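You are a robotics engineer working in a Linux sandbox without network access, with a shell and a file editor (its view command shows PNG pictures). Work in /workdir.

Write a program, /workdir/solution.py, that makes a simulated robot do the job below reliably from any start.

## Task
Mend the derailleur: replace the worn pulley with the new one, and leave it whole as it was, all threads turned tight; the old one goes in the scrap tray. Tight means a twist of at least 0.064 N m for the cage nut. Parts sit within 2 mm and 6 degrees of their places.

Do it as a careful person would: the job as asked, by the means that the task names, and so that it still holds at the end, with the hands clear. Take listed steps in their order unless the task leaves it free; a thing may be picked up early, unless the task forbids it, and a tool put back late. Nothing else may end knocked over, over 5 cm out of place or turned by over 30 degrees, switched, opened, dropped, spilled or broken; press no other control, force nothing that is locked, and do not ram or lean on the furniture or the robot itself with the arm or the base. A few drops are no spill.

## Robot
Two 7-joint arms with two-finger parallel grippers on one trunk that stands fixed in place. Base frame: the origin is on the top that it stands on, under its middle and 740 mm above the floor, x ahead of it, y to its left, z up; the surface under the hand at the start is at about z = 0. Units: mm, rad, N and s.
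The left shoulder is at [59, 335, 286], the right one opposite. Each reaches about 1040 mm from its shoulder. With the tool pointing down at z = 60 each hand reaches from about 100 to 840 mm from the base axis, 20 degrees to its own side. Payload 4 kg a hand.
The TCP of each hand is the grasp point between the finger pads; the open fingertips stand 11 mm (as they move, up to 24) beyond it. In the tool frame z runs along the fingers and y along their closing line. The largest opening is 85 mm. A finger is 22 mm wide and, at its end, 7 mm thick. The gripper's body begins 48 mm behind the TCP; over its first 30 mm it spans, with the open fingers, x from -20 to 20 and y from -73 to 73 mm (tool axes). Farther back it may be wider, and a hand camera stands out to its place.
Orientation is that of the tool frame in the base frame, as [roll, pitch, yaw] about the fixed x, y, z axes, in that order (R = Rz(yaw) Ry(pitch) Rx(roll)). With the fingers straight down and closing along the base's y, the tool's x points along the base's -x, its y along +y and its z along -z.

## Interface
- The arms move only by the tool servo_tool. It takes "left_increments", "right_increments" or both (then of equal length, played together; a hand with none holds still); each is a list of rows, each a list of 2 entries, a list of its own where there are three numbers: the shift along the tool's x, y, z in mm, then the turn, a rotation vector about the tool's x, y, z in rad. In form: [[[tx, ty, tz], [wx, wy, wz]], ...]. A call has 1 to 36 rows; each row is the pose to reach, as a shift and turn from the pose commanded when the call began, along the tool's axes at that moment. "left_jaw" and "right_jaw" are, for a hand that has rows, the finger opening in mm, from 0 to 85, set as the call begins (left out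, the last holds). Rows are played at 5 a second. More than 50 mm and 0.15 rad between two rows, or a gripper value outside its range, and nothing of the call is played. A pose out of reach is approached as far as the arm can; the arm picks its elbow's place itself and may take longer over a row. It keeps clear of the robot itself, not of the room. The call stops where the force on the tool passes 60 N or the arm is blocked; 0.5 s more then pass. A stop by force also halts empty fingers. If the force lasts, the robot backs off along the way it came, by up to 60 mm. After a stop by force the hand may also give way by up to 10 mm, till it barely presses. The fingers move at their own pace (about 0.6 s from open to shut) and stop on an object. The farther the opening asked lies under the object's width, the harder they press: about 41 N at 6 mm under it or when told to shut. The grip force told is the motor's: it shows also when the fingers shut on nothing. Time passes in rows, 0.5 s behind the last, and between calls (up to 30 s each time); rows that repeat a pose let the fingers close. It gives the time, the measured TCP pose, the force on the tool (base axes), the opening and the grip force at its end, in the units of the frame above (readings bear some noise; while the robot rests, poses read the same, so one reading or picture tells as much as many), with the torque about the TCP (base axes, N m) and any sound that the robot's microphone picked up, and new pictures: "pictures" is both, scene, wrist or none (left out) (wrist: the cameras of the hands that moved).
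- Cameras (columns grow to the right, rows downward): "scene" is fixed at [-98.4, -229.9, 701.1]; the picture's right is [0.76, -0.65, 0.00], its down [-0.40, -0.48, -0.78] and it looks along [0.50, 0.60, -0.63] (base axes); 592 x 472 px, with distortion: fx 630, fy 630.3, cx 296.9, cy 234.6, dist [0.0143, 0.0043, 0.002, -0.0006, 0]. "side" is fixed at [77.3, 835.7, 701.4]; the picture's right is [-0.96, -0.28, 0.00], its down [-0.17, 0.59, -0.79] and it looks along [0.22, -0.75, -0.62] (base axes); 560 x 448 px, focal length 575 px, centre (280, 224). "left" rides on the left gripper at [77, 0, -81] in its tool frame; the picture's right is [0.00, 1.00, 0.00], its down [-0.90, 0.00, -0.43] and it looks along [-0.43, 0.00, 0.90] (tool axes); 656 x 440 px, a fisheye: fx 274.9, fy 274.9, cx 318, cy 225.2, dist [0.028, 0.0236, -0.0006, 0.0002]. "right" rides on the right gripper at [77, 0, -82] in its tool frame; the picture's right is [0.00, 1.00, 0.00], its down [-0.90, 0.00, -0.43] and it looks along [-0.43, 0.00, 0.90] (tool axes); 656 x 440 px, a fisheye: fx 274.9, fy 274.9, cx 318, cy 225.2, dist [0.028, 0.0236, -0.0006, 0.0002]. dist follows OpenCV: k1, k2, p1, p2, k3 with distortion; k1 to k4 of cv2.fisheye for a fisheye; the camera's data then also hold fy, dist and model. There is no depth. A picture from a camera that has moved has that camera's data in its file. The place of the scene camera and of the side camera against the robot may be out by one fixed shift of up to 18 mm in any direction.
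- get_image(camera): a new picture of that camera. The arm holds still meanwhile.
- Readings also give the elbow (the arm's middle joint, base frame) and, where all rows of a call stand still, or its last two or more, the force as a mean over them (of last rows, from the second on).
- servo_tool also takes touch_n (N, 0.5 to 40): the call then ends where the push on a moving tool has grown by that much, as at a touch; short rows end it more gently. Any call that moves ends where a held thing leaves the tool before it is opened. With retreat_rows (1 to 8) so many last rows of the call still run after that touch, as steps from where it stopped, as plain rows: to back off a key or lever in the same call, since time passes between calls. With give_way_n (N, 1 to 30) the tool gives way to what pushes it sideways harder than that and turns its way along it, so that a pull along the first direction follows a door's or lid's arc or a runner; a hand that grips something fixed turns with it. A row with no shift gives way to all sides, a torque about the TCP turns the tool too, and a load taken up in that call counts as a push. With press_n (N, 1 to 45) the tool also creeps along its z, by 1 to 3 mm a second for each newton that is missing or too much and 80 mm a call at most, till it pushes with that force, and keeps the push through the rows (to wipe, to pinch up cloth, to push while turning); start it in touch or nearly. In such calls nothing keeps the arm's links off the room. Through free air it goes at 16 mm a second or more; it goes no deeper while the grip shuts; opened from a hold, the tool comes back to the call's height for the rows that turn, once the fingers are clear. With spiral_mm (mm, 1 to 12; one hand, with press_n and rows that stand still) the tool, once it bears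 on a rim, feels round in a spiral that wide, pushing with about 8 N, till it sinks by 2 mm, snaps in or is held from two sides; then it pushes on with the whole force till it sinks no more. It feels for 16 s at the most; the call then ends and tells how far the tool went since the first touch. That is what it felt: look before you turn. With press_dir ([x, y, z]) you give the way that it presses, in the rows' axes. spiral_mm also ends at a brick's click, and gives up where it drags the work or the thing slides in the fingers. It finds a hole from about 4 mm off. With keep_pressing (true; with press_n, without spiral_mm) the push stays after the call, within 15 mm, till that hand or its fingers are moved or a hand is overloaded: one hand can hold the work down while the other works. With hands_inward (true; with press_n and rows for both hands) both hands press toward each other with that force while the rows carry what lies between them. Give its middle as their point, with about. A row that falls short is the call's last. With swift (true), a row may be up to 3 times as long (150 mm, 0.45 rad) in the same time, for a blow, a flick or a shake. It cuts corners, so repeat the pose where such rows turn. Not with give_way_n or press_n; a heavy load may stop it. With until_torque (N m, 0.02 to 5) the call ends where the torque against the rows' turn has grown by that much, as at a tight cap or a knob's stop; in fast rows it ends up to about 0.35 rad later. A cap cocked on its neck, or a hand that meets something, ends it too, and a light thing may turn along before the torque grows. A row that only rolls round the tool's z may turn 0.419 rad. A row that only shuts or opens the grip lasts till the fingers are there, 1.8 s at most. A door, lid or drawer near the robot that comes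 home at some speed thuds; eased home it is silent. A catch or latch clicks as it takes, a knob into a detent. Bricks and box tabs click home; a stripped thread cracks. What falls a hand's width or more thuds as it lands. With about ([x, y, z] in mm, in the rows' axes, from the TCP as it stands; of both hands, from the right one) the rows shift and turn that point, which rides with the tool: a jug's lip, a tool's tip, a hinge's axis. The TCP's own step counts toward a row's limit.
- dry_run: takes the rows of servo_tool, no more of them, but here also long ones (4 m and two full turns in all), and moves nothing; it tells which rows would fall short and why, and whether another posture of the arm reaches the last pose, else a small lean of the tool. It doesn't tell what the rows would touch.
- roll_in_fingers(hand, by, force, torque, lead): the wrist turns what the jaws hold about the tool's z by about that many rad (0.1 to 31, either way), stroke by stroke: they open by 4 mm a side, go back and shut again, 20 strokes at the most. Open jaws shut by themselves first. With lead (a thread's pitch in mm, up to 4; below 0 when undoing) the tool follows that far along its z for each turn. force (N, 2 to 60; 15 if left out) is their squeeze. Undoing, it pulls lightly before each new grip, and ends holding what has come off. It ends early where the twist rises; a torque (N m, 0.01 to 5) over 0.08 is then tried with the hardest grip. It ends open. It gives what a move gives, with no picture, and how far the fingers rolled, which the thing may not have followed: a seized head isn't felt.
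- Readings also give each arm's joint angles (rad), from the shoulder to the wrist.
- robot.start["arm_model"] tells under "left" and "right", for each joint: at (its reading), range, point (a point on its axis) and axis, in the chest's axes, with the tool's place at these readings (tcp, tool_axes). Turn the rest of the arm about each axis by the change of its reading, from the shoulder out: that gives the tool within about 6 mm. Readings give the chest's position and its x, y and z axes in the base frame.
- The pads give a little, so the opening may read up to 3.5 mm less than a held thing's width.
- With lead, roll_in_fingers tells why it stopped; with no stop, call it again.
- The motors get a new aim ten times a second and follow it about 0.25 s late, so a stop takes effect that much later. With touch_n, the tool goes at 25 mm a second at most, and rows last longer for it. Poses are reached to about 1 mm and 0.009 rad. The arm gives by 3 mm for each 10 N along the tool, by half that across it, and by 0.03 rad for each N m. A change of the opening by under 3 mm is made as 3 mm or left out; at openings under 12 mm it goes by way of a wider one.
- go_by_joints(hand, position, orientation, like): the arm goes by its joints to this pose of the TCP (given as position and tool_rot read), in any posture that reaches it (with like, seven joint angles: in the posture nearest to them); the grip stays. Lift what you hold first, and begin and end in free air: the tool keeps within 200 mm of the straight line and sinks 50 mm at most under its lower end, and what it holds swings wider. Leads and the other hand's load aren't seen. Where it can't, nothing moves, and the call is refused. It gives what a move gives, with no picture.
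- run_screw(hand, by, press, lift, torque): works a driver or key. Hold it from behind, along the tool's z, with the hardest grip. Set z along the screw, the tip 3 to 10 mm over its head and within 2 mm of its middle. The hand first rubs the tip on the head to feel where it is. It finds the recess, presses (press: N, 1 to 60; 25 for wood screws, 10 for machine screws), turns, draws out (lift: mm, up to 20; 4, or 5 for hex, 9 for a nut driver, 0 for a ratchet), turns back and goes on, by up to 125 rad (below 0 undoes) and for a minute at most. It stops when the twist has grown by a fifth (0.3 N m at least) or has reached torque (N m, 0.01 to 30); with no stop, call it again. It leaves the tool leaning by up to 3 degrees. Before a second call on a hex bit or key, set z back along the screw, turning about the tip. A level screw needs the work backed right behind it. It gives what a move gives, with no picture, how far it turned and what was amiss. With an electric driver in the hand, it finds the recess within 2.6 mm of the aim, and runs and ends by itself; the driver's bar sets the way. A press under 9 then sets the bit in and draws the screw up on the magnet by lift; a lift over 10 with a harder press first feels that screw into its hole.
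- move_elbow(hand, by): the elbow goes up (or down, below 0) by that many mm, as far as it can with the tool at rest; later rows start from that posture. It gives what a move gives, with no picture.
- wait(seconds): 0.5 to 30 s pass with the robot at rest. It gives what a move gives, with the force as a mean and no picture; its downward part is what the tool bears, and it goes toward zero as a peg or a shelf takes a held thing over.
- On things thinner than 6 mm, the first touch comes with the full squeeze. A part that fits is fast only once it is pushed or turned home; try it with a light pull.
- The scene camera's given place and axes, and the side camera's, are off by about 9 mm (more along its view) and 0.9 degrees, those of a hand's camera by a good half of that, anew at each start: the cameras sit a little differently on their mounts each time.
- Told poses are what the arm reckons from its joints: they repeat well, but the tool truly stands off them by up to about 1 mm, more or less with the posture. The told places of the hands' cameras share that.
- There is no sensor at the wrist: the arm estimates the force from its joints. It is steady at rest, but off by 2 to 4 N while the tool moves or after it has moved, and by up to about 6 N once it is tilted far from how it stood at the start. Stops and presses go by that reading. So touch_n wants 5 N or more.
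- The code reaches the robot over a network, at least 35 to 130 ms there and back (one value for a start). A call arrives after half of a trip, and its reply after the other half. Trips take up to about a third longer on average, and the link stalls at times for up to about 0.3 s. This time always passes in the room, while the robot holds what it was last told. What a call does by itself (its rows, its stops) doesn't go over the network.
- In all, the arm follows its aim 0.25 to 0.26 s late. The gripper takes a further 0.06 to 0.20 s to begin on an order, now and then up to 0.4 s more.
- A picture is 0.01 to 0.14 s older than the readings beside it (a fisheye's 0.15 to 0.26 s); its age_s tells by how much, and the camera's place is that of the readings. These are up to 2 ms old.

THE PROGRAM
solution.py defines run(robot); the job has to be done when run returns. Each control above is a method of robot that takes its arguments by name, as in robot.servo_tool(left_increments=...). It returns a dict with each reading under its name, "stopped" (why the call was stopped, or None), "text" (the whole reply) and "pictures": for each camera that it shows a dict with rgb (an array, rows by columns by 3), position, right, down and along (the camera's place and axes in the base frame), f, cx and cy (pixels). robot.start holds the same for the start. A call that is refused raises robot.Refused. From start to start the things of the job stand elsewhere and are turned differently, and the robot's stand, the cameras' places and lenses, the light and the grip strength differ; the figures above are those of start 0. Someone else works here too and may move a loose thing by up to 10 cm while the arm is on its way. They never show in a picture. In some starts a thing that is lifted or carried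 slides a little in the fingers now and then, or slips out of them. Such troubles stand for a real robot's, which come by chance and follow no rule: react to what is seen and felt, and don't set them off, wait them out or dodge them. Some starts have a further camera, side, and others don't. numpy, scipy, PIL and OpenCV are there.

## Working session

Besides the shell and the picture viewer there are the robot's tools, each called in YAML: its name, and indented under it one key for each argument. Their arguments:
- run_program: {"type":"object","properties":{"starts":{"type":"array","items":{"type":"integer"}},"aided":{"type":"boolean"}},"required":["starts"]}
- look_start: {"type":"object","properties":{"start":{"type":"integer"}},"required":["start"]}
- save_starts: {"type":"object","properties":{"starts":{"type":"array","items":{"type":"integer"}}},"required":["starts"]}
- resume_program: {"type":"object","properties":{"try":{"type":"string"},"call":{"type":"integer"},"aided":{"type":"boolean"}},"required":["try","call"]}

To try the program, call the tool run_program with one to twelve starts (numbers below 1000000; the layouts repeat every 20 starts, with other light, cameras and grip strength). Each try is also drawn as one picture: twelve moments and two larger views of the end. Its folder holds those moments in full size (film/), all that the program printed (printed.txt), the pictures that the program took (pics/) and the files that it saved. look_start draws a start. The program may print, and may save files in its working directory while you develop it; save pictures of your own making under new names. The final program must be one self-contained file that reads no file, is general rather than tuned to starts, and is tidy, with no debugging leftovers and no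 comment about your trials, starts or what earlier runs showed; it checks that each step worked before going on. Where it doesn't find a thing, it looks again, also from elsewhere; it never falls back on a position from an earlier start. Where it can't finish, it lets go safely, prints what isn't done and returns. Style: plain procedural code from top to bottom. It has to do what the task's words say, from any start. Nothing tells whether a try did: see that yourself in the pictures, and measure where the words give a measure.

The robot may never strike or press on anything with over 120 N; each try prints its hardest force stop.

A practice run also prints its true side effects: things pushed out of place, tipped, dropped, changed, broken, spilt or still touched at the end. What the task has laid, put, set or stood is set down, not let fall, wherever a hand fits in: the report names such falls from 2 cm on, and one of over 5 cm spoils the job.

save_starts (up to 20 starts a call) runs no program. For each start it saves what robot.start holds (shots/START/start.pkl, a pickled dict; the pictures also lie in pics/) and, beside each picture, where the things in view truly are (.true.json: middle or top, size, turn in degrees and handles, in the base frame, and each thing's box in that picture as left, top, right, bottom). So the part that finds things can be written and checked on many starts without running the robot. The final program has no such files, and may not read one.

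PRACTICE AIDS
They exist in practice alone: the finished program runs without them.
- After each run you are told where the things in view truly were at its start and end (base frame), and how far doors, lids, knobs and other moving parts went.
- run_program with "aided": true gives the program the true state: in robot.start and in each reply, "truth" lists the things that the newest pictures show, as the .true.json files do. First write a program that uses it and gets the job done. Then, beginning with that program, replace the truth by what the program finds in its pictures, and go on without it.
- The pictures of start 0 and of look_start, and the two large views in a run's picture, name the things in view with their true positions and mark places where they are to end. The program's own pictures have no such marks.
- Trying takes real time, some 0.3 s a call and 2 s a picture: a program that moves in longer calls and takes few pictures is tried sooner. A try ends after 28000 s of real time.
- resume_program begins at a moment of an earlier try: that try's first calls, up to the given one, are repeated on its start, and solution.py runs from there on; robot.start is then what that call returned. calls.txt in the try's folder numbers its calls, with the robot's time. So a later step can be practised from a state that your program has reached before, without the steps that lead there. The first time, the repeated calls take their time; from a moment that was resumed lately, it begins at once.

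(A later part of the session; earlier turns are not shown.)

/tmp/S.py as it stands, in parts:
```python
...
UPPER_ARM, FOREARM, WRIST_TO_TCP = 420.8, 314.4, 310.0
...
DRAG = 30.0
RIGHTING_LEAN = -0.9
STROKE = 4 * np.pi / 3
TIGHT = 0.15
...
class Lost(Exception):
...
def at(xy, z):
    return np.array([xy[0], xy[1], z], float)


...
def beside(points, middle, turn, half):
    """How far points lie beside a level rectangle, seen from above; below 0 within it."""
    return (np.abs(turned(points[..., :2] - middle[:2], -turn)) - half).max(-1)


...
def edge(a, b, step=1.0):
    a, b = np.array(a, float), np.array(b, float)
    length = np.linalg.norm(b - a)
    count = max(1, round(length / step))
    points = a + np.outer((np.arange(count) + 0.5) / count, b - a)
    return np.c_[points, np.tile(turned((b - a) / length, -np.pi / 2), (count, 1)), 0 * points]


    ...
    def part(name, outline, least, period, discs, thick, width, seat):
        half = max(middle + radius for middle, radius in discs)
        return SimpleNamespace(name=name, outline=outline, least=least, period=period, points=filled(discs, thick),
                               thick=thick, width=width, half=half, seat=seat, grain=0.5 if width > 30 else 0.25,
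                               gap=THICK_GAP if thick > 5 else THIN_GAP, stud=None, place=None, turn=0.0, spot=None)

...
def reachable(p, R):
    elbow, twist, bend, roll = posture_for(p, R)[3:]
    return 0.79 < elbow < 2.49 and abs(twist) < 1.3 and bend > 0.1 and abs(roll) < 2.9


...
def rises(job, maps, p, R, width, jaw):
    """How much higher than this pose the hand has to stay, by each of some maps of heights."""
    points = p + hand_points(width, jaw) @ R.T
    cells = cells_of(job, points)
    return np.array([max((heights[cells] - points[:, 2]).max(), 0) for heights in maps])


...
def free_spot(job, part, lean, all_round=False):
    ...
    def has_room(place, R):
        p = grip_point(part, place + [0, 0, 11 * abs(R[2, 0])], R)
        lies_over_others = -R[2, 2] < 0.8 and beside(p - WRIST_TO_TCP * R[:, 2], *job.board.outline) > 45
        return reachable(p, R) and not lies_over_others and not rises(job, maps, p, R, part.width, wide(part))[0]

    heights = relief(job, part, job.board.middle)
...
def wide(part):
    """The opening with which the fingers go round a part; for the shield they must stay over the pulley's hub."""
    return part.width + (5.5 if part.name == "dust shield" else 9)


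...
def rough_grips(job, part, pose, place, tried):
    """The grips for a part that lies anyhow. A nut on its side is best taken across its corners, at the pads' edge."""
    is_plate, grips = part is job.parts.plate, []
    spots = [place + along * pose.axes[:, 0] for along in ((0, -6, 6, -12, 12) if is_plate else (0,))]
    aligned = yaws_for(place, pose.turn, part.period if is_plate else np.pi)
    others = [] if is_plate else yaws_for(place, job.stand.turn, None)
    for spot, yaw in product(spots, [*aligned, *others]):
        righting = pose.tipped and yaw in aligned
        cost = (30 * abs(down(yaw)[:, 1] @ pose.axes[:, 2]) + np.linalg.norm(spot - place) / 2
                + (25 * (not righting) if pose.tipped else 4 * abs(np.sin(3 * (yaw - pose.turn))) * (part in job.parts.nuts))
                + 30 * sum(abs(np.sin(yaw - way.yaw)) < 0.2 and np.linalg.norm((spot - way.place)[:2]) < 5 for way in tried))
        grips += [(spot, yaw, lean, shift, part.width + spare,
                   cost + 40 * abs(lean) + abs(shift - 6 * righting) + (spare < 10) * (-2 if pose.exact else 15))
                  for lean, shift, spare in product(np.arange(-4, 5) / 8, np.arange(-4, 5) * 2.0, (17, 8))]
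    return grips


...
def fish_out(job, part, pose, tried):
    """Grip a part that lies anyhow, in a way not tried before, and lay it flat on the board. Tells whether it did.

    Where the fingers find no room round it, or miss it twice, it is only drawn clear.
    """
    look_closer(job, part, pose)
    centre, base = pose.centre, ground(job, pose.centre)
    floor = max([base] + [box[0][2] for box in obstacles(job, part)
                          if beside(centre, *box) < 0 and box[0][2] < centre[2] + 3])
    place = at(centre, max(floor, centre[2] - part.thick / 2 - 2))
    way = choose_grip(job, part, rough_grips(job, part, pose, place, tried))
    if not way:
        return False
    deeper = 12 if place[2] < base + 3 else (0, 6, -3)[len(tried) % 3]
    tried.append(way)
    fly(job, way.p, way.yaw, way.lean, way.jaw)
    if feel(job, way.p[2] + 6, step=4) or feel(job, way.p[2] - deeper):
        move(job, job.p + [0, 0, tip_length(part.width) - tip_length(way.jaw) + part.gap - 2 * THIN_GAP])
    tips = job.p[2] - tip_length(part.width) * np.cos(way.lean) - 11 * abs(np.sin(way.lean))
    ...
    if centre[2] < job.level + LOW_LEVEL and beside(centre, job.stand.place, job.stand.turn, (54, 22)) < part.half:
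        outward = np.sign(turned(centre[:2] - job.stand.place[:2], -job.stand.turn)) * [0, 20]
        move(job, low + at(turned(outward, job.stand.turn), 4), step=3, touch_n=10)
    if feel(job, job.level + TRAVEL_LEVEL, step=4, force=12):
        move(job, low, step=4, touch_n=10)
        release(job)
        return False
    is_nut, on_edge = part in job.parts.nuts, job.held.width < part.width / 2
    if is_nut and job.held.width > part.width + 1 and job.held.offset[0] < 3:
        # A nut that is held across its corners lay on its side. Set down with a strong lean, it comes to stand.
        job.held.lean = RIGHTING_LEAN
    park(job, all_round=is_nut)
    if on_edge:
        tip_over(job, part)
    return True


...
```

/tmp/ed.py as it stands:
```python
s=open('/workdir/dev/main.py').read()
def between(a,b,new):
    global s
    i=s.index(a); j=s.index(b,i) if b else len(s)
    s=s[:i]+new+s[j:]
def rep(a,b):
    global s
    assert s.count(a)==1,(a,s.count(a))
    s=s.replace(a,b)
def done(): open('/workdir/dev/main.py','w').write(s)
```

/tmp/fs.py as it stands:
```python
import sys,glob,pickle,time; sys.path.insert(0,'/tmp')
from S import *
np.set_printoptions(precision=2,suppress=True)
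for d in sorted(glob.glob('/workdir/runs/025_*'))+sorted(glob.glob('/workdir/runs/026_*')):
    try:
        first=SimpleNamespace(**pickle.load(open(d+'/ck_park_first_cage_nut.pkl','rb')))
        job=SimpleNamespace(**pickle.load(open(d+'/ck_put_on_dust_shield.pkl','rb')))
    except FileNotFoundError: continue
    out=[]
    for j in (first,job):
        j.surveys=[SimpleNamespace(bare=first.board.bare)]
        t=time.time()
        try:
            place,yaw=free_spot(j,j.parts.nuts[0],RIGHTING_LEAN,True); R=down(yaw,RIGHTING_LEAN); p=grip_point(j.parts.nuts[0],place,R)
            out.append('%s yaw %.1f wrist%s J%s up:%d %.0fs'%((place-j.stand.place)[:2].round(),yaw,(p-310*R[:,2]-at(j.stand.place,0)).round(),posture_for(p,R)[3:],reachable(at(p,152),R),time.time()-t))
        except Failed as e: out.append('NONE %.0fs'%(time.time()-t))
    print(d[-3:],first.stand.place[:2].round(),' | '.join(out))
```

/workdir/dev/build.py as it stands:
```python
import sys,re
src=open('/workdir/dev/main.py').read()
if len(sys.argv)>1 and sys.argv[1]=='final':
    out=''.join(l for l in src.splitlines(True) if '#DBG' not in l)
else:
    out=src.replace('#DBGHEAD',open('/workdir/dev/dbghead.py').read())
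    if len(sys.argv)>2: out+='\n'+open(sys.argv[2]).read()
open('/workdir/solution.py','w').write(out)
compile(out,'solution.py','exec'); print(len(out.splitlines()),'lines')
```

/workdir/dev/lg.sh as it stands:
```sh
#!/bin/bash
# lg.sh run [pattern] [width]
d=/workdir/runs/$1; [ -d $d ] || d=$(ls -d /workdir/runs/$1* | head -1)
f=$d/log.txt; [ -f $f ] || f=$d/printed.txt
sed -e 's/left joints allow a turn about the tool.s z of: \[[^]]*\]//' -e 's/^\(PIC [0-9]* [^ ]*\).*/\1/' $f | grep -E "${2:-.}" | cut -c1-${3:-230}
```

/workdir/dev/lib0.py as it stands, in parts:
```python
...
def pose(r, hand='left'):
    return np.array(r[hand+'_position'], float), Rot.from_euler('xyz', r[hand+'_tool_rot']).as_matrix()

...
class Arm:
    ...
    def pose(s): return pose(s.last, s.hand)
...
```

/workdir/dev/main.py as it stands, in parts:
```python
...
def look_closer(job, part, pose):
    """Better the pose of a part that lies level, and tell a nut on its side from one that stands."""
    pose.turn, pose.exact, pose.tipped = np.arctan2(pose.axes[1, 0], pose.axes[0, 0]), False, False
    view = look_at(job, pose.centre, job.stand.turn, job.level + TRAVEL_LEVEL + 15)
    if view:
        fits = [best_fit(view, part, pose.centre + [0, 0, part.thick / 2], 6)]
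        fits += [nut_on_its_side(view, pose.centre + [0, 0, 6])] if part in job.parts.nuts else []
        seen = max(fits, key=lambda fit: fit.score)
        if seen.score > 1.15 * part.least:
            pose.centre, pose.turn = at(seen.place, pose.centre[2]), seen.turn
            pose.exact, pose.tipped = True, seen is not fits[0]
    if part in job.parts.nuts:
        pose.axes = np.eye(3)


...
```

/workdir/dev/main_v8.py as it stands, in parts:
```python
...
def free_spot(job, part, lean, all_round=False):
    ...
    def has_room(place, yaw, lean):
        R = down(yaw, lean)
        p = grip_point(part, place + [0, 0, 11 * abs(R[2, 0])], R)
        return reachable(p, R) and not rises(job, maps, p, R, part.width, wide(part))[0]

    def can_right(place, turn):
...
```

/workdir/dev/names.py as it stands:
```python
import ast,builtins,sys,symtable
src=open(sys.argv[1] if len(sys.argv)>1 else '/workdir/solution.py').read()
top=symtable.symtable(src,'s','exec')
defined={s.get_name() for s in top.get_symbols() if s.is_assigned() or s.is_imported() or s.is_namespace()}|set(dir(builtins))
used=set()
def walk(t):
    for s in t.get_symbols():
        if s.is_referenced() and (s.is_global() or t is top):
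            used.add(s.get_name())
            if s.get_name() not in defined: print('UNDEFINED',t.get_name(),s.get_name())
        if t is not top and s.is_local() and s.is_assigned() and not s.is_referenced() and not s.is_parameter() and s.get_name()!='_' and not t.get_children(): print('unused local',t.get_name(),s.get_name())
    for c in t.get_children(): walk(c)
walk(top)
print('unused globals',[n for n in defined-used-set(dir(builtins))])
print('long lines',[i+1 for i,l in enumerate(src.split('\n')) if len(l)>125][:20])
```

```bash
cd /workdir && cat > /tmp/e6.py <<'EOF'
exec(open('/tmp/ed.py').read())
rep('''        lies_over_others = -R[2, 2] < 0.8 and beside(p - WRIST_TO_TCP * R[:, 2], *job.board.outline) > 45
        return reachable(p, R) and not lies_over_others and not rises(job, maps, p, R, part.width, wide(part))[0]
''','''        return reachable(p, R) and not rises(job, maps, p, R, part.width, wide(part))[0]
''')
rep('RIGHTING_LEAN = -0.9\n','')
rep('cost + 40 * abs(lean) + abs(shift - 6 * righting) + (spare','cost + 40 * abs(abs(lean) - 0.25 * righting) + abs(shift) + (spare')
rep('across its corners, at the pads\' edge."""','across its corners, with a lean."""')
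rep('''    if is_nut and job.held.width > part.width + 1 and job.held.offset[0] < 3:
        # A nut that is held across its corners lay on its side. Set down with a strong lean, it comes to stand.
        job.held.lean = RIGHTING_LEAN
''','''    if is_nut and job.held.width > part.width + 1:
        # A nut that is held across its corners lay on its side. Set down leaning the other way, it comes to stand.
        job.held.lean = -0.65 * np.sign(way.lean)
''')
rep('''    place = at(centre, max(floor, centre[2] - part.thick / 2 - 2))
''','''    place = at(centre, max(floor + pose.tipped * (part.width - part.thick) / 2, centre[2] - part.thick / 2 - 2))
''')
done()
EOF
python3 /tmp/e6.py && python3 dev/build.py final && cp solution.py /tmp/S.py && sed -i -e 's/for j in (first,job):/for j,RIGHTING_LEAN in ((job,.65),(job,-.65)):/' /tmp/fs.py && python3 /tmp/fs.py; dev/lg.sh 026_start224 'look_closer.*score|fit.*pick_up.*score|attempt.*second' 150 | sed 's/handle\///g' | awk '/attempt 1 second/{f=1} f' | head -34
```

```text
1412 lines
200 [314. 300.] [ -84. -156.] yaw -3.1 wrist[ 118. -156.  276.] J[ 1.96 -0.34  0.98 -0.19] up:1 1s | [ -80. -188.] yaw -6.3 wrist[ 122. -188.  276.] J[ 1.89 -0.37  1.01  2.9 ] up:1 1s
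202 [315. 300.] [ -88. -160.] yaw -3.1 wrist[ 114. -162.  277.] J[ 1.96 -0.35  0.98 -0.2 ] up:1 1s | [ -84. -188.] yaw -6.3 wrist[ 118. -190.  277.] J[ 1.9  -0.37  1.01  2.91] up:1 1s
203 [316. 351.] [83. 84.] yaw -1.6 wrist[ 82. 286. 277.] J[ 1.83 -0.57  0.99 -0.4 ] up:1 1s | [83. 84.] yaw -4.7 wrist[ 82. 286. 277.] J[ 1.83 -0.57  0.99  2.74] up:1 1s
204 [364.  50.] [-90. 152.] yaw -4.7 wrist[-91. -50. 277.] J[2.04 0.42 0.91 0.2 ] up:1 1s | [-26. 152.] yaw -5.5 wrist[117. 294. 277.] J[ 1.95 -0.54  0.94  2.84] up:1 1s
206 [364. 301.] [-135. -151.] yaw -3.1 wrist[  67. -150.  277.] J[ 1.97 -0.34  0.97 -0.19] up:1 1s | [ 85. -87.] yaw -1.6 wrist[  86. -289.  277.] J[ 1.64  0.55  1.1  -2.65] up:1 1s
209 [365. 300.] [ -88. -155.] yaw -3.1 wrist[ 114. -156.  277.] J[ 1.81 -0.28  1.09 -0.21] up:1 1s | [ -88. -151.] yaw -1.6 wrist[ -89. -353.  277.] J[ 1.87  0.35  1.04 -2.9 ] up:1 1s
210 [364. 400.] [76. 90.] yaw -1.6 wrist[ 76. 291. 277.] J[ 1.59 -0.51  1.14 -0.48] up:1 1s | [76. 90.] yaw -4.7 wrist[ 76. 291. 277.] J[ 1.59 -0.51  1.14  2.66] up:1 1s
211 [315. 401.] [88. 84.] yaw -1.6 wrist[ 88. 286. 277.] J[ 1.7  -0.5   1.09 -0.42] up:1 1s | [88. 84.] yaw -4.7 wrist[ 88. 286. 277.] J[ 1.7  -0.5   1.09  2.72] up:1 1s
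213 [365. 250.] [ 104. -140.] yaw -1.6 wrist[105.  62. 277.] J[ 1.98 -1.2   0.71 -0.54] up:1 2s | [ -76. -136.] yaw -6.3 wrist[ 126. -136.  277.] J[ 1.72 -0.31  1.14  2.89] up:1 1s
220 [315. 297.] [ 102. -157.] yaw -1.6 wrist[107.  45. 277.] J[ 2.14 -1.25  0.69 -0.35] up:1 2s | [ -82. -185.] yaw -6.3 wrist[ 119. -191.  277.] J[ 1.88 -0.36  1.03  2.9 ] up:1 1s
221 [365.  51.] [73. 97.] yaw -1.6 wrist[ 73. 299. 277.] J[ 2.1  -1.22  0.7  -0.4 ] up:1 1s | [ -83. -171.] yaw -2.4 wrist[-227. -314.  277.] J[ 1.23  0.52  1.31 -2.48] up:1 1s
223 [314. 350.] [72. 96.] yaw -1.6 wrist[ 72. 298. 277.] J[ 1.84 -0.55  1.   -0.38] up:1 1s | [72. 96.] yaw -4.7 wrist[ 72. 298. 277.] J[ 1.84 -0.55  1.    2.77] up:1 1s
224 [365.  50.] [93. 85.] yaw -1.6 wrist[ 95. 287. 277.] J[ 2.03 -1.18  0.71 -0.48] up:1 1s | [ -83. -171.] yaw -2.4 wrist[-227. -313.  277.] J[ 1.23  0.52  1.31 -2.48] up:1 1s
233 [365. 250.] [ 104. -138.] yaw -1.6 wrist[105.  64. 277.] J[ 1.99 -1.2   0.7  -0.53] up:1 2s | [ -84. -174.] yaw -6.3 wrist[ 118. -175.  277.] J[ 1.68 -0.35  1.15  2.84] up:1 1s
## attempt 1 second cage nut fish True
   fit 70 1 pick_up/best_fit/<genexpr>/match [234.39  52.57  18.96] 0.208 score 0.45
## attempt 2 second cage nut take False
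   fit 77 1 fish_out/look_closer/best_fit/<genexpr>/match [234.44  52.88  19.18] 0.236 score 0.54
   fit 77 2 fish_out/look_closer/nut_on_its_side/match [234.18  52.52  20.68] 2.403 score 0.60
## attempt 3 second cage nut fish True
   fit 78 1 pick_up/best_fit/<genexpr>/match [234.59  52.96  18.96] 0.233 score 0.42
## attempt 4 second cage nut take False
   fit 85 1 fish_out/look_closer/best_fit/<genexpr>/match [234.38  53.42  19.55] 0.424 score 0.53
   fit 85 2 fish_out/look_closer/nut_on_its_side/match [234.01  52.15  21.05] 2.229 score 0.58
## attempt 5 second cage nut fish True
   fit 86 1 pick_up/best_fit/<genexpr>/match [235.47  53.61  18.96] 0.711 score 0.59
   fit 86 2 pick_up/nut_on_its_side/match [235.23  52.69  18.96] 0.782 score 0.81
## attempt 6 second cage nut take False
   fit 93 1 fish_out/look_closer/best_fit/<genexpr>/match [235.94  53.62  19.56] 0.855 score 0.61
   fit 93 2 fish_out/look_closer/nut_on_its_side/match [235.69  52.59  21.06] 0.836 score 0.62
## attempt 7 second cage nut fish True
   fit 94 1 pick_up/best_fit/<genexpr>/match [235.71  52.72  18.96] 0.240 score 0.39
## attempt 8 second cage nut take False
   fit 101 1 fish_out/look_closer/best_fit/<genexpr>/match [236.57  53.16  19.39] 0.302 score 0.50
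   fit 101 2 fish_out/look_closer/nut_on_its_side/match [235.83  52.42  20.89] 2.368 score 0.59
## attempt 9 second cage nut fish False
   fit 108 1 fish_out/look_closer/best_fit/<genexpr>/match [236.62  52.68  19.32] 0.254 score 0.54
   fit 108 2 fish_out/look_closer/nut_on_its_side/match [236.44  52.57  20.82] 2.386 score 0.60
## attempt 10 second cage nut fish False
   fit 115 1 fish_out/look_closer/best_fit/<genexpr>/match [227.71  47.28  18.22] 0.373 score 0.53
   fit 115 2 fish_out/look_closer/nut_on_its_side/match [227.93  46.49  19.72] 2.382 score 0.68
## attempt 11 second cage nut fish True
   fit 116 1 pick_up/best_fit/<genexpr>/match [228.98  47.45  18.96] 0.385 score 0.81
   fit 116 2 pick_up/nut_on_its_side/match [229.96  49.73  18.96] 1.930 score 0.48
   fit 117 1 pick_up/match [228.73  47.87  18.96] 0.234 score 0.77
   fit 123 1 tip_nut/pick_up/best_fit/<genexpr>/match [279.2   53.7   18.96] 0.978 score 0.62
   fit 123 2 tip_nut/pick_up/nut_on_its_side/match [278.65  55.68  18.96] 2.690 score 0.44
   fit 124 1 tip_nut/pick_up/match [278.65  54.71  18.96] 0.992 score 0.82
```

```bash
cd /workdir && cat > /tmp/e7.py <<'EOF'
exec(open('/tmp/ed.py').read())
rep('if seen.score > 1.15 * part.least:','if seen.score > min(1.15 * part.least, 0.55):')
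done()
EOF
python3 /tmp/e7.py && cp dev/main.py dev/main_v9.py && python3 dev/build.py final && python3 dev/names.py | tail -1; grep -n -iE 'dbg|pickle|open\(|truth' solution.py; diff dev/main_v7.py dev/main.py | grep -c '^[<>]'
```

```text
1412 lines
long lines []
62
```

run_program:
  starts: [300,301,302,303,304,305,306,307,309,310,311,313]

```text
start 300: the program ran to its end; ended at 1228 s after 724 calls; force stops 0; side effects: none; picture: runs/027_start300/film.png
truly, at the start (base frame, mm): dust shield middle [315.0, 332.0, 88.0], turned -90.0 degrees; pulley middle [205.0, 180.0, 21.0], turned -90.0 degrees; dust shield middle [315.0, 268.0, 88.0], turned -90.0 degrees; pulley middle [315.0, 268.0, 82.0], turned -90.0 degrees; outer cage plate middle [315.0, 300.0, 92.0], turned -90.0 degrees; cage nut middle [315.0, 332.0, 98.0], turned -90.0 degrees; cage nut middle [315.0, 268.0, 98.0], turned -90.0 degrees; worn pulley middle [315.0, 332.0, 82.0], turned -90.0 degrees; scrap tray top [325.0, 142.0, 13.0], turned -90.0 degrees; pedal cage frame middle [385.0, -5.0, 65.0], turned -90.0 degrees; tread block middle [390.0, -102.0, 53.0], turned -90.0 degrees; tread block middle [310.0, -102.0, 53.0], turned -90.0 degrees; derailleur leaflet middle [560.0, 312.0, 133.0], turned -90.0 degrees; outer end plate middle [315.0, -5.0, 20.0], turned -90.0 degrees; chrome barrel middle [245.0, -102.0, 52.0], turned -90.0 degrees; black dust cap middle [248.0, -5.0, 22.0], turned -90.0 degrees
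truly, at the end (base frame, mm): dust shield middle [315.0, 332.0, 88.0], turned -93.0 degrees; pulley middle [315.0, 332.0, 82.0], turned 0.0 degrees; pulley middle [314.0, 268.0, 82.0], turned -90.0 degrees; outer cage plate middle [314.0, 300.0, 92.0], turned -90.0 degrees; cage nut middle [315.0, 332.0, 98.0], turned -2.0 degrees; cage nut middle [314.0, 268.0, 98.0], turned 59.0 degrees; worn pulley middle [321.0, 140.0, 17.0], turned -91.0 degrees; scrap tray top [325.0, 142.0, 13.0], turned -90.0 degrees; derailleur stand middle [314.0, 295.0, 56.0], turned -90.0 degrees; derailleur board middle [300.0, 300.0, 11.0], turned -90.0 degrees; scrap tray middle [325.0, 142.0, 22.0], turned -90.0 degrees; derailleur leaflet middle [560.0, 312.0, 133.0], turned -90.0 degrees; pedal cage frame middle [385.0, -5.0, 65.0], turned -90.0 degrees; outer end plate middle [315.0, -5.0, 20.0], turned -90.0 degrees; brass block nut middle [190.0, 25.0, 21.0], turned -90.0 degrees; black dust cap middle [248.0, -5.0, 22.0], turned -90.0 degrees
The derailleur is mended.

start 301: the program ran to its end; ended at 1218 s after 746 calls; force stops 0; side effects: none; picture: runs/027_start301/film.png
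truly, at the start (base frame, mm): dust shield middle [365.0, 82.0, 88.0], turned -90.0 degrees; pulley middle [255.0, -70.0, 21.0], turned -90.0 degrees; dust shield middle [365.0, 18.0, 88.0], turned -90.0 degrees; pulley middle [365.0, 18.0, 82.0], turned -90.0 degrees; outer cage plate middle [365.0, 50.0, 92.0], turned -90.0 degrees; cage nut middle [365.0, 82.0, 98.0], turned -90.0 degrees; cage nut middle [365.0, 18.0, 98.0], turned -90.0 degrees; worn pulley middle [365.0, 82.0, 82.0], turned -90.0 degrees; scrap tray top [375.0, -108.0, 13.0], turned -90.0 degrees; pedal cage frame middle [435.0, -255.0, 65.0], turned -90.0 degrees; derailleur leaflet middle [618.0, 85.0, 133.0], turned -90.0 degrees; derailleur stand middle [365.0, 46.0, 56.0], turned -90.0 degrees; tread block middle [440.0, -352.0, 53.0], turned -90.0 degrees; derailleur board middle [350.0, 50.0, 11.0], turned -90.0 degrees; outer end plate middle [365.0, -255.0, 20.0], turned -90.0 degrees; tread block middle [360.0, -352.0, 53.0], turned -90.0 degrees
truly, at the end (base frame, mm): dust shield middle [364.0, 84.0, 88.0], turned -89.0 degrees; pulley middle [364.0, 83.0, 82.0], turned -83.0 degrees; dust shield middle [364.0, 20.0, 88.0], turned -91.0 degrees; pulley middle [364.0, 19.0, 82.0], turned -91.0 degrees; outer cage plate middle [364.0, 51.0, 92.0], turned -91.0 degrees; cage nut middle [365.0, 83.0, 98.0], turned 59.0 degrees; cage nut middle [364.0, 19.0, 98.0], turned 59.0 degrees; worn pulley middle [375.0, -111.0, 17.0], turned -90.0 degrees; scrap tray top [375.0, -108.0, 13.0], turned -90.0 degrees; derailleur stand middle [364.0, 47.0, 56.0], turned -91.0 degrees; derailleur board middle [350.0, 50.0, 11.0], turned -90.0 degrees; scrap tray middle [375.0, -108.0,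 22.0], turned -90.0 degrees; derailleur leaflet middle [618.0, 85.0, 133.0], turned -90.0 degrees; pedal cage frame middle [435.0, -255.0, 65.0], turned -90.0 degrees; tread block middle [360.0, -352.0, 53.0], turned -90.0 degrees; brass block nut middle [240.0, -225.0, 21.0], turned -90.0 degrees
The derailleur is mended.

start 302: the program ran to its end; ended at 1212 s after 731 calls; force stops 0; side effects: none; picture: runs/027_start302/film.png
truly, at the start (base frame, mm): dust shield middle [315.0, 332.0, 88.0], turned -90.0 degrees; pulley middle [205.0, 180.0, 21.0], turned -90.0 degrees; dust shield middle [315.0, 268.0, 88.0], turned -90.0 degrees; pulley middle [315.0, 268.0, 82.0], turned -90.0 degrees; outer cage plate middle [315.0, 300.0, 92.0], turned -90.0 degrees; cage nut middle [315.0, 332.0, 98.0], turned -90.0 degrees; cage nut middle [315.0, 268.0, 98.0], turned -90.0 degrees; worn pulley middle [315.0, 332.0, 82.0], turned -90.0 degrees; scrap tray top [325.0, 142.0, 13.0], turned -90.0 degrees; pedal cage frame middle [385.0, -5.0, 65.0], turned -90.0 degrees; tread block middle [390.0, -102.0, 53.0], turned -90.0 degrees; outer end plate middle [315.0, -5.0, 20.0], turned -90.0 degrees; tread block middle [310.0, -102.0, 53.0], turned -90.0 degrees; scrap tray middle [325.0, 142.0, 22.0], turned -90.0 degrees; black dust cap middle [248.0, -5.0, 22.0], turned -90.0 degrees; chrome barrel middle [245.0, -102.0, 52.0], turned -90.0 degrees
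truly, at the end (base frame, mm): pulley middle [315.0, 332.0, 82.0], turned 0.0 degrees; dust shield middle [315.0, 268.0, 88.0], turned -90.0 degrees; pulley middle [315.0, 268.0, 82.0], turned -90.0 degrees; outer cage plate middle [315.0, 300.0, 92.0], turned -90.0 degrees; cage nut middle [315.0, 332.0, 98.0], turned -1.0 degrees; cage nut middle [315.0, 268.0, 98.0], turned 59.0 degrees; worn pulley middle [329.0, 138.0, 17.0], turned -90.0 degrees; scrap tray top [325.0, 142.0, 13.0], turned -90.0 degrees; derailleur stand middle [315.0, 295.0, 56.0], turned -90.0 degrees; derailleur board middle [300.0, 300.0, 11.0], turned -90.0 degrees; scrap tray middle [325.0, 142.0, 22.0], turned -90.0 degrees; derailleur leaflet middle [560.0, 311.0, 133.0], turned -89.0 degrees; pedal cage frame middle [385.0, -5.0, 65.0], turned -90.0 degrees; outer end plate middle [315.0, -5.0, 20.0], turned -90.0 degrees; brass block nut middle [190.0, 25.0, 21.0], turned -90.0 degrees; black dust cap middle [248.0, -5.0, 22.0], turned -90.0 degrees
The derailleur is mended.

start 303: the program ran to its end; ended at 1225 s after 721 calls; force stops 0; side effects: none; picture: runs/027_start303/film.png
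truly, at the start (base frame, mm): dust shield middle [315.0, 382.0, 88.0], turned -90.0 degrees; pulley middle [205.0, 230.0, 21.0], turned -90.0 degrees; dust shield middle [315.0, 318.0, 88.0], turned -90.0 degrees; pulley middle [315.0, 318.0, 82.0], turned -90.0 degrees; outer cage plate middle [315.0, 350.0, 92.0], turned -90.0 degrees; cage nut middle [315.0, 382.0, 98.0], turned -90.0 degrees; cage nut middle [315.0, 318.0, 98.0], turned -90.0 degrees; worn pulley middle [315.0, 382.0, 82.0], turned -90.0 degrees; scrap tray top [325.0, 192.0, 13.0], turned -90.0 degrees; pedal cage frame middle [385.0, 45.0, 65.0], turned -90.0 degrees; tread block middle [390.0, -52.0, 53.0], turned -90.0 degrees; tread block middle [310.0, -52.0, 53.0], turned -90.0 degrees; outer end plate middle [315.0, 45.0, 20.0], turned -90.0 degrees; chrome barrel middle [245.0, -52.0, 52.0], turned -90.0 degrees; black dust cap middle [248.0, 45.0, 22.0], turned -90.0 degrees; block board middle [290.0, 10.0, 14.0], turned -90.0 degrees
truly, at the end (base frame, mm): dust shield middle [314.0, 382.0, 88.0], turned -101.0 degrees; pulley middle [314.0, 382.0, 82.0], turned 0.0 degrees; dust shield middle [314.0, 318.0, 88.0], turned -90.0 degrees; pulley middle [314.0, 318.0, 82.0], turned -90.0 degrees; outer cage plate middle [315.0, 350.0, 92.0], turned -90.0 degrees; cage nut middle [314.0, 382.0, 98.0], turned -1.0 degrees; cage nut middle [314.0, 318.0, 98.0], turned 59.0 degrees; worn pulley middle [327.0, 195.0, 17.0], turned -90.0 degrees; scrap tray top [325.0, 192.0, 13.0], turned -90.0 degrees; derailleur stand middle [314.0, 346.0, 56.0], turned -90.0 degrees; derailleur board middle [300.0, 350.0, 11.0], turned -90.0 degrees; scrap tray middle [325.0, 192.0, 22.0],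 turned -90.0 degrees; derailleur leaflet middle [566.0, 344.0, 133.0], turned -92.0 degrees; pedal cage frame middle [385.0, 45.0, 65.0], turned -90.0 degrees; outer end plate middle [315.0, 45.0, 20.0], turned -90.0 degrees; brass block nut middle [190.0, 75.0, 21.0], turned -90.0 degrees
The derailleur is mended.

start 304: the program ran to its end; ended at 1415 s after 788 calls; force stops 0; side effects: none; picture: runs/027_start304/film.png
truly, at the start (base frame, mm): dust shield middle [365.0, 82.0, 88.0], turned -90.0 degrees; pulley middle [255.0, -70.0, 21.0], turned -90.0 degrees; dust shield middle [365.0, 18.0, 88.0], turned -90.0 degrees; pulley middle [365.0, 18.0, 82.0], turned -90.0 degrees; outer cage plate middle [365.0, 50.0, 92.0], turned -90.0 degrees; cage nut middle [365.0, 82.0, 98.0], turned -90.0 degrees; cage nut middle [365.0, 18.0, 98.0], turned -90.0 degrees; worn pulley middle [365.0, 82.0, 82.0], turned -90.0 degrees; scrap tray top [375.0, -108.0, 13.0], turned -90.0 degrees; pedal cage frame middle [435.0, -255.0, 65.0], turned -90.0 degrees; outer end plate middle [365.0, -255.0, 20.0], turned -90.0 degrees; tread block middle [440.0, -352.0, 53.0], turned -90.0 degrees; derailleur leaflet middle [613.0, 65.0, 133.0], turned -91.0 degrees; tread block middle [360.0, -352.0, 53.0], turned -90.0 degrees; scrap tray middle [375.0, -108.0, 22.0], turned -90.0 degrees; black dust cap middle [298.0, -255.0, 22.0], turned -90.0 degrees
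truly, at the end (base frame, mm): dust shield middle [366.0, 81.0, 88.0], turned 62.0 degrees; pulley middle [365.0, 81.0, 82.0], turned -82.0 degrees; dust shield middle [365.0, 18.0, 88.0], turned -91.0 degrees; pulley middle [365.0, 17.0, 82.0], turned -91.0 degrees; outer cage plate middle [365.0, 50.0, 92.0], turned -90.0 degrees; cage nut middle [365.0, 82.0, 98.0], turned 70.0 degrees; cage nut middle [365.0, 18.0, 98.0], turned 57.0 degrees; worn pulley middle [376.0, -106.0, 17.0], turned -90.0 degrees; scrap tray top [375.0, -108.0, 13.0], turned -90.0 degrees; derailleur stand middle [365.0, 45.0, 56.0], turned -91.0 degrees; derailleur board middle [350.0, 50.0, 11.0], turned -90.0 degrees; scrap tray middle [375.0, -108.0, 22.0], turned -90.0 degrees; derailleur leaflet middle [613.0, 65.0, 133.0], turned -91.0 degrees; pedal cage frame middle [435.0, -255.0, 65.0], turned -90.0 degrees; outer end plate middle [365.0, -255.0, 20.0], turned -90.0 degrees; tread block middle [360.0, -352.0, 53.0], turned -90.0 degrees
The dust shield slipped out of the fingers.
The derailleur is mended.

start 305: the program ran to its end; ended at 1258 s after 721 calls; force stops 0; side effects: none; picture: runs/027_start305/film.png
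truly, at the start (base frame, mm): dust shield middle [365.0, 82.0, 88.0], turned -90.0 degrees; pulley middle [255.0, -70.0, 21.0], turned -90.0 degrees; dust shield middle [365.0, 18.0, 88.0], turned -90.0 degrees; pulley middle [365.0, 18.0, 82.0], turned -90.0 degrees; outer cage plate middle [365.0, 50.0, 92.0], turned -90.0 degrees; cage nut middle [365.0, 82.0, 98.0], turned -90.0 degrees; cage nut middle [365.0, 18.0, 98.0], turned -90.0 degrees; worn pulley middle [365.0, 82.0, 82.0], turned -90.0 degrees; scrap tray top [365.0, -100.0, 13.0], turned -103.0 degrees; pedal cage frame middle [435.0, -255.0, 65.0], turned -90.0 degrees; outer end plate middle [365.0, -255.0, 20.0], turned -90.0 degrees; scrap tray middle [365.0, -100.0, 22.0], turned -103.0 degrees; tread block middle [440.0, -352.0, 53.0], turned -90.0 degrees; tread block middle [360.0, -352.0, 53.0], turned -90.0 degrees; black dust cap middle [298.0, -255.0, 22.0], turned -90.0 degrees; block board middle [340.0, -290.0, 14.0], turned -90.0 degrees
truly, at the end (base frame, mm): dust shield middle [364.0, 82.0, 88.0], turned -88.0 degrees; pulley middle [364.0, 81.0, 82.0], turned -82.0 degrees; pulley middle [365.0, 17.0, 82.0], turned -90.0 degrees; outer cage plate middle [364.0, 49.0, 92.0], turned -89.0 degrees; cage nut middle [364.0, 81.0, 98.0], turned 60.0 degrees; cage nut middle [364.0, 17.0, 98.0], turned 58.0 degrees; worn pulley middle [367.0, -105.0, 17.0], turned -102.0 degrees; scrap tray top [365.0, -101.0, 13.0], turned -103.0 degrees; derailleur stand middle [364.0, 45.0, 56.0], turned -89.0 degrees; derailleur board middle [350.0, 49.0, 11.0], turned -90.0 degrees; scrap tray middle [365.0, -101.0, 22.0], turned -103.0 degrees; derailleur leaflet middle [618.0, 53.0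, 133.0], turned -89.0 degrees; pedal cage frame middle [435.0, -255.0, 65.0], turned -90.0 degrees; outer end plate middle [365.0, -255.0, 20.0], turned -90.0 degrees; brass block nut middle [240.0, -225.0, 21.0], turned -90.0 degrees; black dust cap middle [298.0, -255.0, 22.0], turned -90.0 degrees
The derailleur is mended.

start 306: the program ran to its end; ended at 1445 s after 861 calls; force stops 0; side effects: none; picture: runs/027_start306/film.png
truly, at the start (base frame, mm): dust shield middle [365.0, 332.0, 88.0], turned -90.0 degrees; pulley middle [255.0, 180.0, 21.0], turned -90.0 degrees; dust shield middle [365.0, 268.0, 88.0], turned -90.0 degrees; pulley middle [365.0, 268.0, 82.0], turned -90.0 degrees; outer cage plate middle [365.0, 300.0, 92.0], turned -90.0 degrees; cage nut middle [365.0, 332.0, 98.0], turned -90.0 degrees; cage nut middle [365.0, 268.0, 98.0], turned -90.0 degrees; worn pulley middle [365.0, 332.0, 82.0], turned -90.0 degrees; scrap tray top [359.0, 150.0, 13.0], turned -80.0 degrees; pedal cage frame middle [435.0, -5.0, 65.0], turned -90.0 degrees; scrap tray middle [359.0, 150.0, 22.0], turned -80.0 degrees; outer end plate middle [365.0, -5.0, 20.0], turned -90.0 degrees; tread block middle [440.0, -102.0, 53.0], turned -90.0 degrees; tread block middle [360.0, -102.0, 53.0], turned -90.0 degrees; black dust cap middle [298.0, -5.0, 22.0], turned -90.0 degrees; block board middle [340.0, -40.0, 14.0], turned -90.0 degrees
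truly, at the end (base frame, mm): dust shield middle [366.0, 333.0, 88.0], turned -126.0 degrees; pulley middle [366.0, 333.0, 82.0], turned -33.0 degrees; dust shield middle [366.0, 269.0, 88.0], turned -90.0 degrees; pulley middle [366.0, 268.0, 82.0], turned -90.0 degrees; outer cage plate middle [366.0, 301.0, 92.0], turned 90.0 degrees; cage nut middle [365.0, 333.0, 98.0], turned 49.0 degrees; cage nut middle [365.0, 269.0, 98.0], turned 98.0 degrees; worn pulley middle [362.0, 154.0, 17.0], turned -79.0 degrees; scrap tray top [359.0, 151.0, 13.0], turned -81.0 degrees; derailleur stand middle [365.0, 296.0, 56.0], turned -90.0 degrees; derailleur board middle [350.0, 301.0, 11.0], turned -90.0 degrees; scrap tray middle [359.0, 151.0, 22.0], turned -81.0 degrees; derailleur leaflet middle [614.0, 301.0, 133.0], turned -91.0 degrees; pedal cage frame middle [435.0, -5.0, 65.0], turned -90.0 degrees; outer end plate middle [365.0, -5.0, 20.0], turned -90.0 degrees; brass block nut middle [240.0, 25.0, 21.0], turned -90.0 degrees
The derailleur is mended.

start 307: the program ran to its end; ended at 1373 s after 799 calls; force stops 0; side effects: none; picture: runs/027_start307/film.png
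truly, at the start (base frame, mm): dust shield middle [365.0, 82.0, 88.0], turned -90.0 degrees; pulley middle [255.0, -70.0, 21.0], turned -90.0 degrees; dust shield middle [365.0, 18.0, 88.0], turned -90.0 degrees; pulley middle [365.0, 18.0, 82.0], turned -90.0 degrees; outer cage plate middle [365.0, 50.0, 92.0], turned -90.0 degrees; cage nut middle [365.0, 82.0, 98.0], turned -90.0 degrees; cage nut middle [365.0, 18.0, 98.0], turned -90.0 degrees; worn pulley middle [365.0, 82.0, 82.0], turned -90.0 degrees; scrap tray top [375.0, -108.0, 13.0], turned -90.0 degrees; pedal cage frame middle [435.0, -255.0, 65.0], turned -90.0 degrees; tread block middle [440.0, -352.0, 53.0], turned -90.0 degrees; tread block middle [360.0, -352.0, 53.0], turned -90.0 degrees; outer end plate middle [365.0, -255.0, 20.0], turned -90.0 degrees; derailleur stand middle [365.0, 46.0, 56.0], turned -90.0 degrees; derailleur leaflet middle [609.0, 66.0, 133.0], turned -90.0 degrees; scrap tray middle [375.0, -108.0, 22.0], turned -90.0 degrees
truly, at the end (base frame, mm): dust shield middle [361.0, 86.0, 88.0], turned 37.0 degrees; pulley middle [361.0, 85.0, 82.0], turned -80.0 degrees; dust shield middle [363.0, 22.0, 88.0], turned -88.0 degrees; pulley middle [363.0, 22.0, 82.0], turned -88.0 degrees; outer cage plate middle [362.0, 54.0, 92.0], turned -88.0 degrees; cage nut middle [361.0, 86.0, 98.0], turned 70.0 degrees; cage nut middle [363.0, 22.0, 98.0], turned 96.0 degrees; worn pulley middle [372.0, -111.0, 17.0], turned -90.0 degrees; scrap tray top [375.0, -107.0, 13.0], turned -90.0 degrees; derailleur stand middle [362.0, 50.0, 56.0], turned -88.0 degrees; derailleur board middle [350.0, 51.0, 11.0], turned -90.0 degrees; scrap tray middle [375.0, -107.0, 22.0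], turned -90.0 degrees; derailleur leaflet middle [609.0, 66.0, 133.0], turned -90.0 degrees; pedal cage frame middle [435.0, -255.0, 65.0], turned -90.0 degrees; brass block nut middle [240.0, -225.0, 21.0], turned -90.0 degrees; outer end plate middle [365.0, -255.0, 20.0], turned -90.0 degrees
The dust shield slipped out of the fingers.
The derailleur is mended.

start 309: the program ran to its end; ended at 1372 s after 781 calls; force stops 0; side effects: none; picture: runs/027_start309/film.png
truly, at the start (base frame, mm): dust shield middle [365.0, 332.0, 88.0], turned -90.0 degrees; pulley middle [255.0, 180.0, 21.0], turned -90.0 degrees; dust shield middle [365.0, 268.0, 88.0], turned -90.0 degrees; pulley middle [365.0, 268.0, 82.0], turned -90.0 degrees; outer cage plate middle [365.0, 300.0, 92.0], turned -90.0 degrees; cage nut middle [365.0, 332.0, 98.0], turned -90.0 degrees; cage nut middle [365.0, 268.0, 98.0], turned -90.0 degrees; worn pulley middle [365.0, 332.0, 82.0], turned -90.0 degrees; scrap tray top [375.0, 142.0, 13.0], turned -90.0 degrees; pedal cage frame middle [435.0, -5.0, 65.0], turned -90.0 degrees; tread block middle [360.0, -102.0, 53.0], turned -90.0 degrees; outer end plate middle [365.0, -5.0, 20.0], turned -90.0 degrees; black dust cap middle [298.0, -5.0, 22.0], turned -90.0 degrees; tread block middle [440.0, -102.0, 53.0], turned -90.0 degrees; chrome barrel middle [295.0, -102.0, 52.0], turned -90.0 degrees; derailleur leaflet middle [612.0, 334.0, 133.0], turned -89.0 degrees
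truly, at the end (base frame, mm): dust shield middle [364.0, 331.0, 88.0], turned 62.0 degrees; pulley middle [364.0, 331.0, 82.0], turned -113.0 degrees; dust shield middle [364.0, 267.0, 88.0], turned -90.0 degrees; pulley middle [364.0, 267.0, 82.0], turned -90.0 degrees; outer cage plate middle [364.0, 299.0, 92.0], turned -91.0 degrees; cage nut middle [364.0, 331.0, 98.0], turned -3.0 degrees; cage nut middle [364.0, 267.0, 98.0], turned 97.0 degrees; worn pulley middle [378.0, 139.0, 17.0], turned -90.0 degrees; scrap tray top [375.0, 142.0, 13.0], turned -90.0 degrees; derailleur stand middle [364.0, 295.0, 56.0], turned -90.0 degrees; derailleur board middle [350.0, 300.0, 11.0], turned -90.0 degrees; scrap tray middle [375.0, 142.0, 22.0], turned -90.0 degrees; derailleur leaflet middle [612.0, 334.0, 133.0], turned -89.0 degrees; pedal cage frame middle [435.0, -5.0, 65.0], turned -90.0 degrees; outer end plate middle [365.0, -5.0, 20.0], turned -90.0 degrees; brass block nut middle [240.0, 25.0, 21.0], turned -90.0 degrees
The derailleur is mended.

start 310: the program ran to its end; ended at 1299 s after 742 calls; force stops 0; side effects: none; picture: runs/027_start310/film.png
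truly, at the start (base frame, mm): dust shield middle [365.0, 432.0, 77.0], turned -90.0 degrees; dust shield middle [365.0, 432.0, 88.0], turned -90.0 degrees; pulley middle [255.0, 280.0, 21.0], turned -90.0 degrees; dust shield middle [365.0, 368.0, 88.0], turned -90.0 degrees; pulley middle [365.0, 368.0, 82.0], turned -90.0 degrees; outer cage plate middle [365.0, 400.0, 92.0], turned -90.0 degrees; cage nut middle [365.0, 432.0, 98.0], turned -90.0 degrees; cage nut middle [365.0, 368.0, 98.0], turned -90.0 degrees; worn pulley middle [365.0, 432.0, 82.0], turned -90.0 degrees; scrap tray top [375.0, 242.0, 13.0], turned -90.0 degrees; tread block middle [360.0, -2.0, 53.0], turned -90.0 degrees; tread block middle [440.0, -2.0, 53.0], turned -90.0 degrees; chrome barrel middle [295.0, -2.0, 52.0], turned -90.0 degrees; pedal cage frame middle [435.0, 95.0, 65.0], turned -90.0 degrees; outer end plate middle [365.0, 95.0, 20.0], turned -90.0 degrees; black dust cap middle [298.0, 95.0, 22.0], turned -90.0 degrees
truly, at the end (base frame, mm): dust shield middle [364.0, 433.0, 77.0], turned -90.0 degrees; dust shield middle [365.0, 433.0, 88.0], turned -88.0 degrees; pulley middle [365.0, 432.0, 82.0], turned 0.0 degrees; dust shield middle [364.0, 369.0, 77.0], turned -90.0 degrees; dust shield middle [364.0, 369.0, 88.0], turned -90.0 degrees; pulley middle [364.0, 368.0, 82.0], turned -90.0 degrees; outer cage plate middle [364.0, 400.0, 92.0], turned -90.0 degrees; cage nut middle [364.0, 433.0, 98.0], turned -4.0 degrees; cage nut middle [364.0, 369.0, 98.0], turned 1.0 degrees; worn pulley middle [375.0, 239.0, 17.0], turned -91.0 degrees; scrap tray top [375.0, 242.0, 13.0], turned -90.0 degrees; derailleur stand middle [364.0, 396.0, 56.0], turned -90.0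 degrees; derailleur board middle [350.0, 400.0, 11.0], turned -90.0 degrees; scrap tray middle [375.0, 242.0, 22.0], turned -90.0 degrees; derailleur leaflet middle [615.0, 388.0, 133.0], turned -88.0 degrees; pedal cage frame middle [435.0, 95.0, 65.0], turned -90.0 degrees
The derailleur is mended.

start 311: the program ran to its end; ended at 1477 s after 848 calls; force stops 0; side effects: none; picture: runs/027_start311/film.png
truly, at the start (base frame, mm): dust shield middle [315.0, 432.0, 88.0], turned -90.0 degrees; pulley middle [205.0, 280.0, 21.0], turned -90.0 degrees; dust shield middle [315.0, 368.0, 88.0], turned -90.0 degrees; pulley middle [315.0, 368.0, 82.0], turned -90.0 degrees; outer cage plate middle [315.0, 400.0, 92.0], turned -90.0 degrees; cage nut middle [315.0, 432.0, 98.0], turned -90.0 degrees; cage nut middle [315.0, 368.0, 98.0], turned -90.0 degrees; worn pulley middle [315.0, 432.0, 82.0], turned -90.0 degrees; scrap tray top [325.0, 242.0, 13.0], turned -90.0 degrees; tread block middle [390.0, -2.0, 53.0], turned -90.0 degrees; pedal cage frame middle [385.0, 95.0, 65.0], turned -90.0 degrees; tread block middle [310.0, -2.0, 53.0], turned -90.0 degrees; outer end plate middle [315.0, 95.0, 20.0], turned -90.0 degrees; chrome barrel middle [245.0, -2.0, 52.0], turned -90.0 degrees; block board middle [290.0, 60.0, 14.0], turned -90.0 degrees; black dust cap middle [248.0, 95.0, 22.0], turned -90.0 degrees
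truly, at the end (base frame, mm): dust shield middle [315.0, 433.0, 88.0], turned 4.0 degrees; pulley middle [315.0, 433.0, 82.0], turned 17.0 degrees; dust shield middle [315.0, 369.0, 88.0], turned -90.0 degrees; pulley middle [315.0, 368.0, 82.0], turned -90.0 degrees; outer cage plate middle [315.0, 401.0, 92.0], turned -89.0 degrees; cage nut middle [314.0, 433.0, 98.0], turned 0.0 degrees; cage nut middle [315.0, 369.0, 98.0], turned -1.0 degrees; worn pulley middle [329.0, 244.0, 17.0], turned -90.0 degrees; scrap tray top [325.0, 242.0, 13.0], turned -90.0 degrees; derailleur stand middle [315.0, 396.0, 56.0], turned -90.0 degrees; derailleur board middle [300.0, 400.0, 11.0], turned -90.0 degrees; scrap tray middle [325.0, 242.0, 22.0], turned -90.0 degrees; derailleur leaflet middle [563.0, 400.0, 133.0], turned -90.0 degrees; pedal cage frame middle [385.0, 95.0, 65.0], turned -90.0 degrees; outer end plate middle [315.0, 95.0, 20.0], turned -90.0 degrees; brass block nut middle [190.0, 125.0, 21.0], turned -90.0 degrees
The derailleur is mended.

start 313: the program ran to its end; ended at 1390 s after 865 calls; force stops 0; side effects: none; picture: runs/027_start313/film.png
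truly, at the start (base frame, mm): dust shield middle [365.0, 282.0, 77.0], turned -90.0 degrees; dust shield middle [365.0, 282.0, 88.0], turned -90.0 degrees; pulley middle [255.0, 130.0, 21.0], turned -90.0 degrees; dust shield middle [365.0, 218.0, 77.0], turned -90.0 degrees; dust shield middle [365.0, 218.0, 88.0], turned -90.0 degrees; pulley middle [365.0, 218.0, 82.0], turned -90.0 degrees; outer cage plate middle [365.0, 250.0, 92.0], turned -90.0 degrees; cage nut middle [365.0, 282.0, 98.0], turned -90.0 degrees; cage nut middle [365.0, 218.0, 98.0], turned -90.0 degrees; worn pulley middle [365.0, 282.0, 82.0], turned -90.0 degrees; scrap tray top [375.0, 92.0, 13.0], turned -90.0 degrees; pedal cage frame middle [435.0, -55.0, 65.0], turned -90.0 degrees; scrap tray middle [375.0, 92.0, 22.0], turned -90.0 degrees; outer end plate middle [365.0, -55.0, 20.0], turned -90.0 degrees; black dust cap middle [298.0, -55.0, 22.0], turned -90.0 degrees; tread block middle [360.0, -152.0, 53.0], turned -90.0 degrees
truly, at the end (base frame, mm): dust shield middle [364.0, 282.0, 77.0], turned -90.0 degrees; dust shield middle [364.0, 282.0, 88.0], turned -16.0 degrees; pulley middle [364.0, 282.0, 82.0], turned -98.0 degrees; dust shield middle [365.0, 218.0, 77.0], turned -90.0 degrees; dust shield middle [365.0, 218.0, 88.0], turned -90.0 degrees; pulley middle [365.0, 218.0, 82.0], turned -90.0 degrees; outer cage plate middle [365.0, 250.0, 92.0], turned -89.0 degrees; cage nut middle [364.0, 282.0, 98.0], turned 59.0 degrees; cage nut middle [365.0, 218.0, 98.0], turned 60.0 degrees; worn pulley middle [379.0, 94.0, 17.0], turned -89.0 degrees; scrap tray top [375.0, 92.0, 13.0], turned -90.0 degrees; derailleur stand middle [365.0, 246.0, 56.0], turned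 -90.0 degrees; derailleur board middle [350.0, 250.0, 11.0], turned -90.0 degrees; scrap tray middle [375.0, 92.0, 22.0], turned -90.0 degrees; derailleur leaflet middle [612.0, 273.0, 133.0], turned -90.0 degrees; pedal cage frame middle [435.0, -55.0, 65.0], turned -90.0 degrees
The dust shield slipped out of the fingers.
The derailleur is mended.
```

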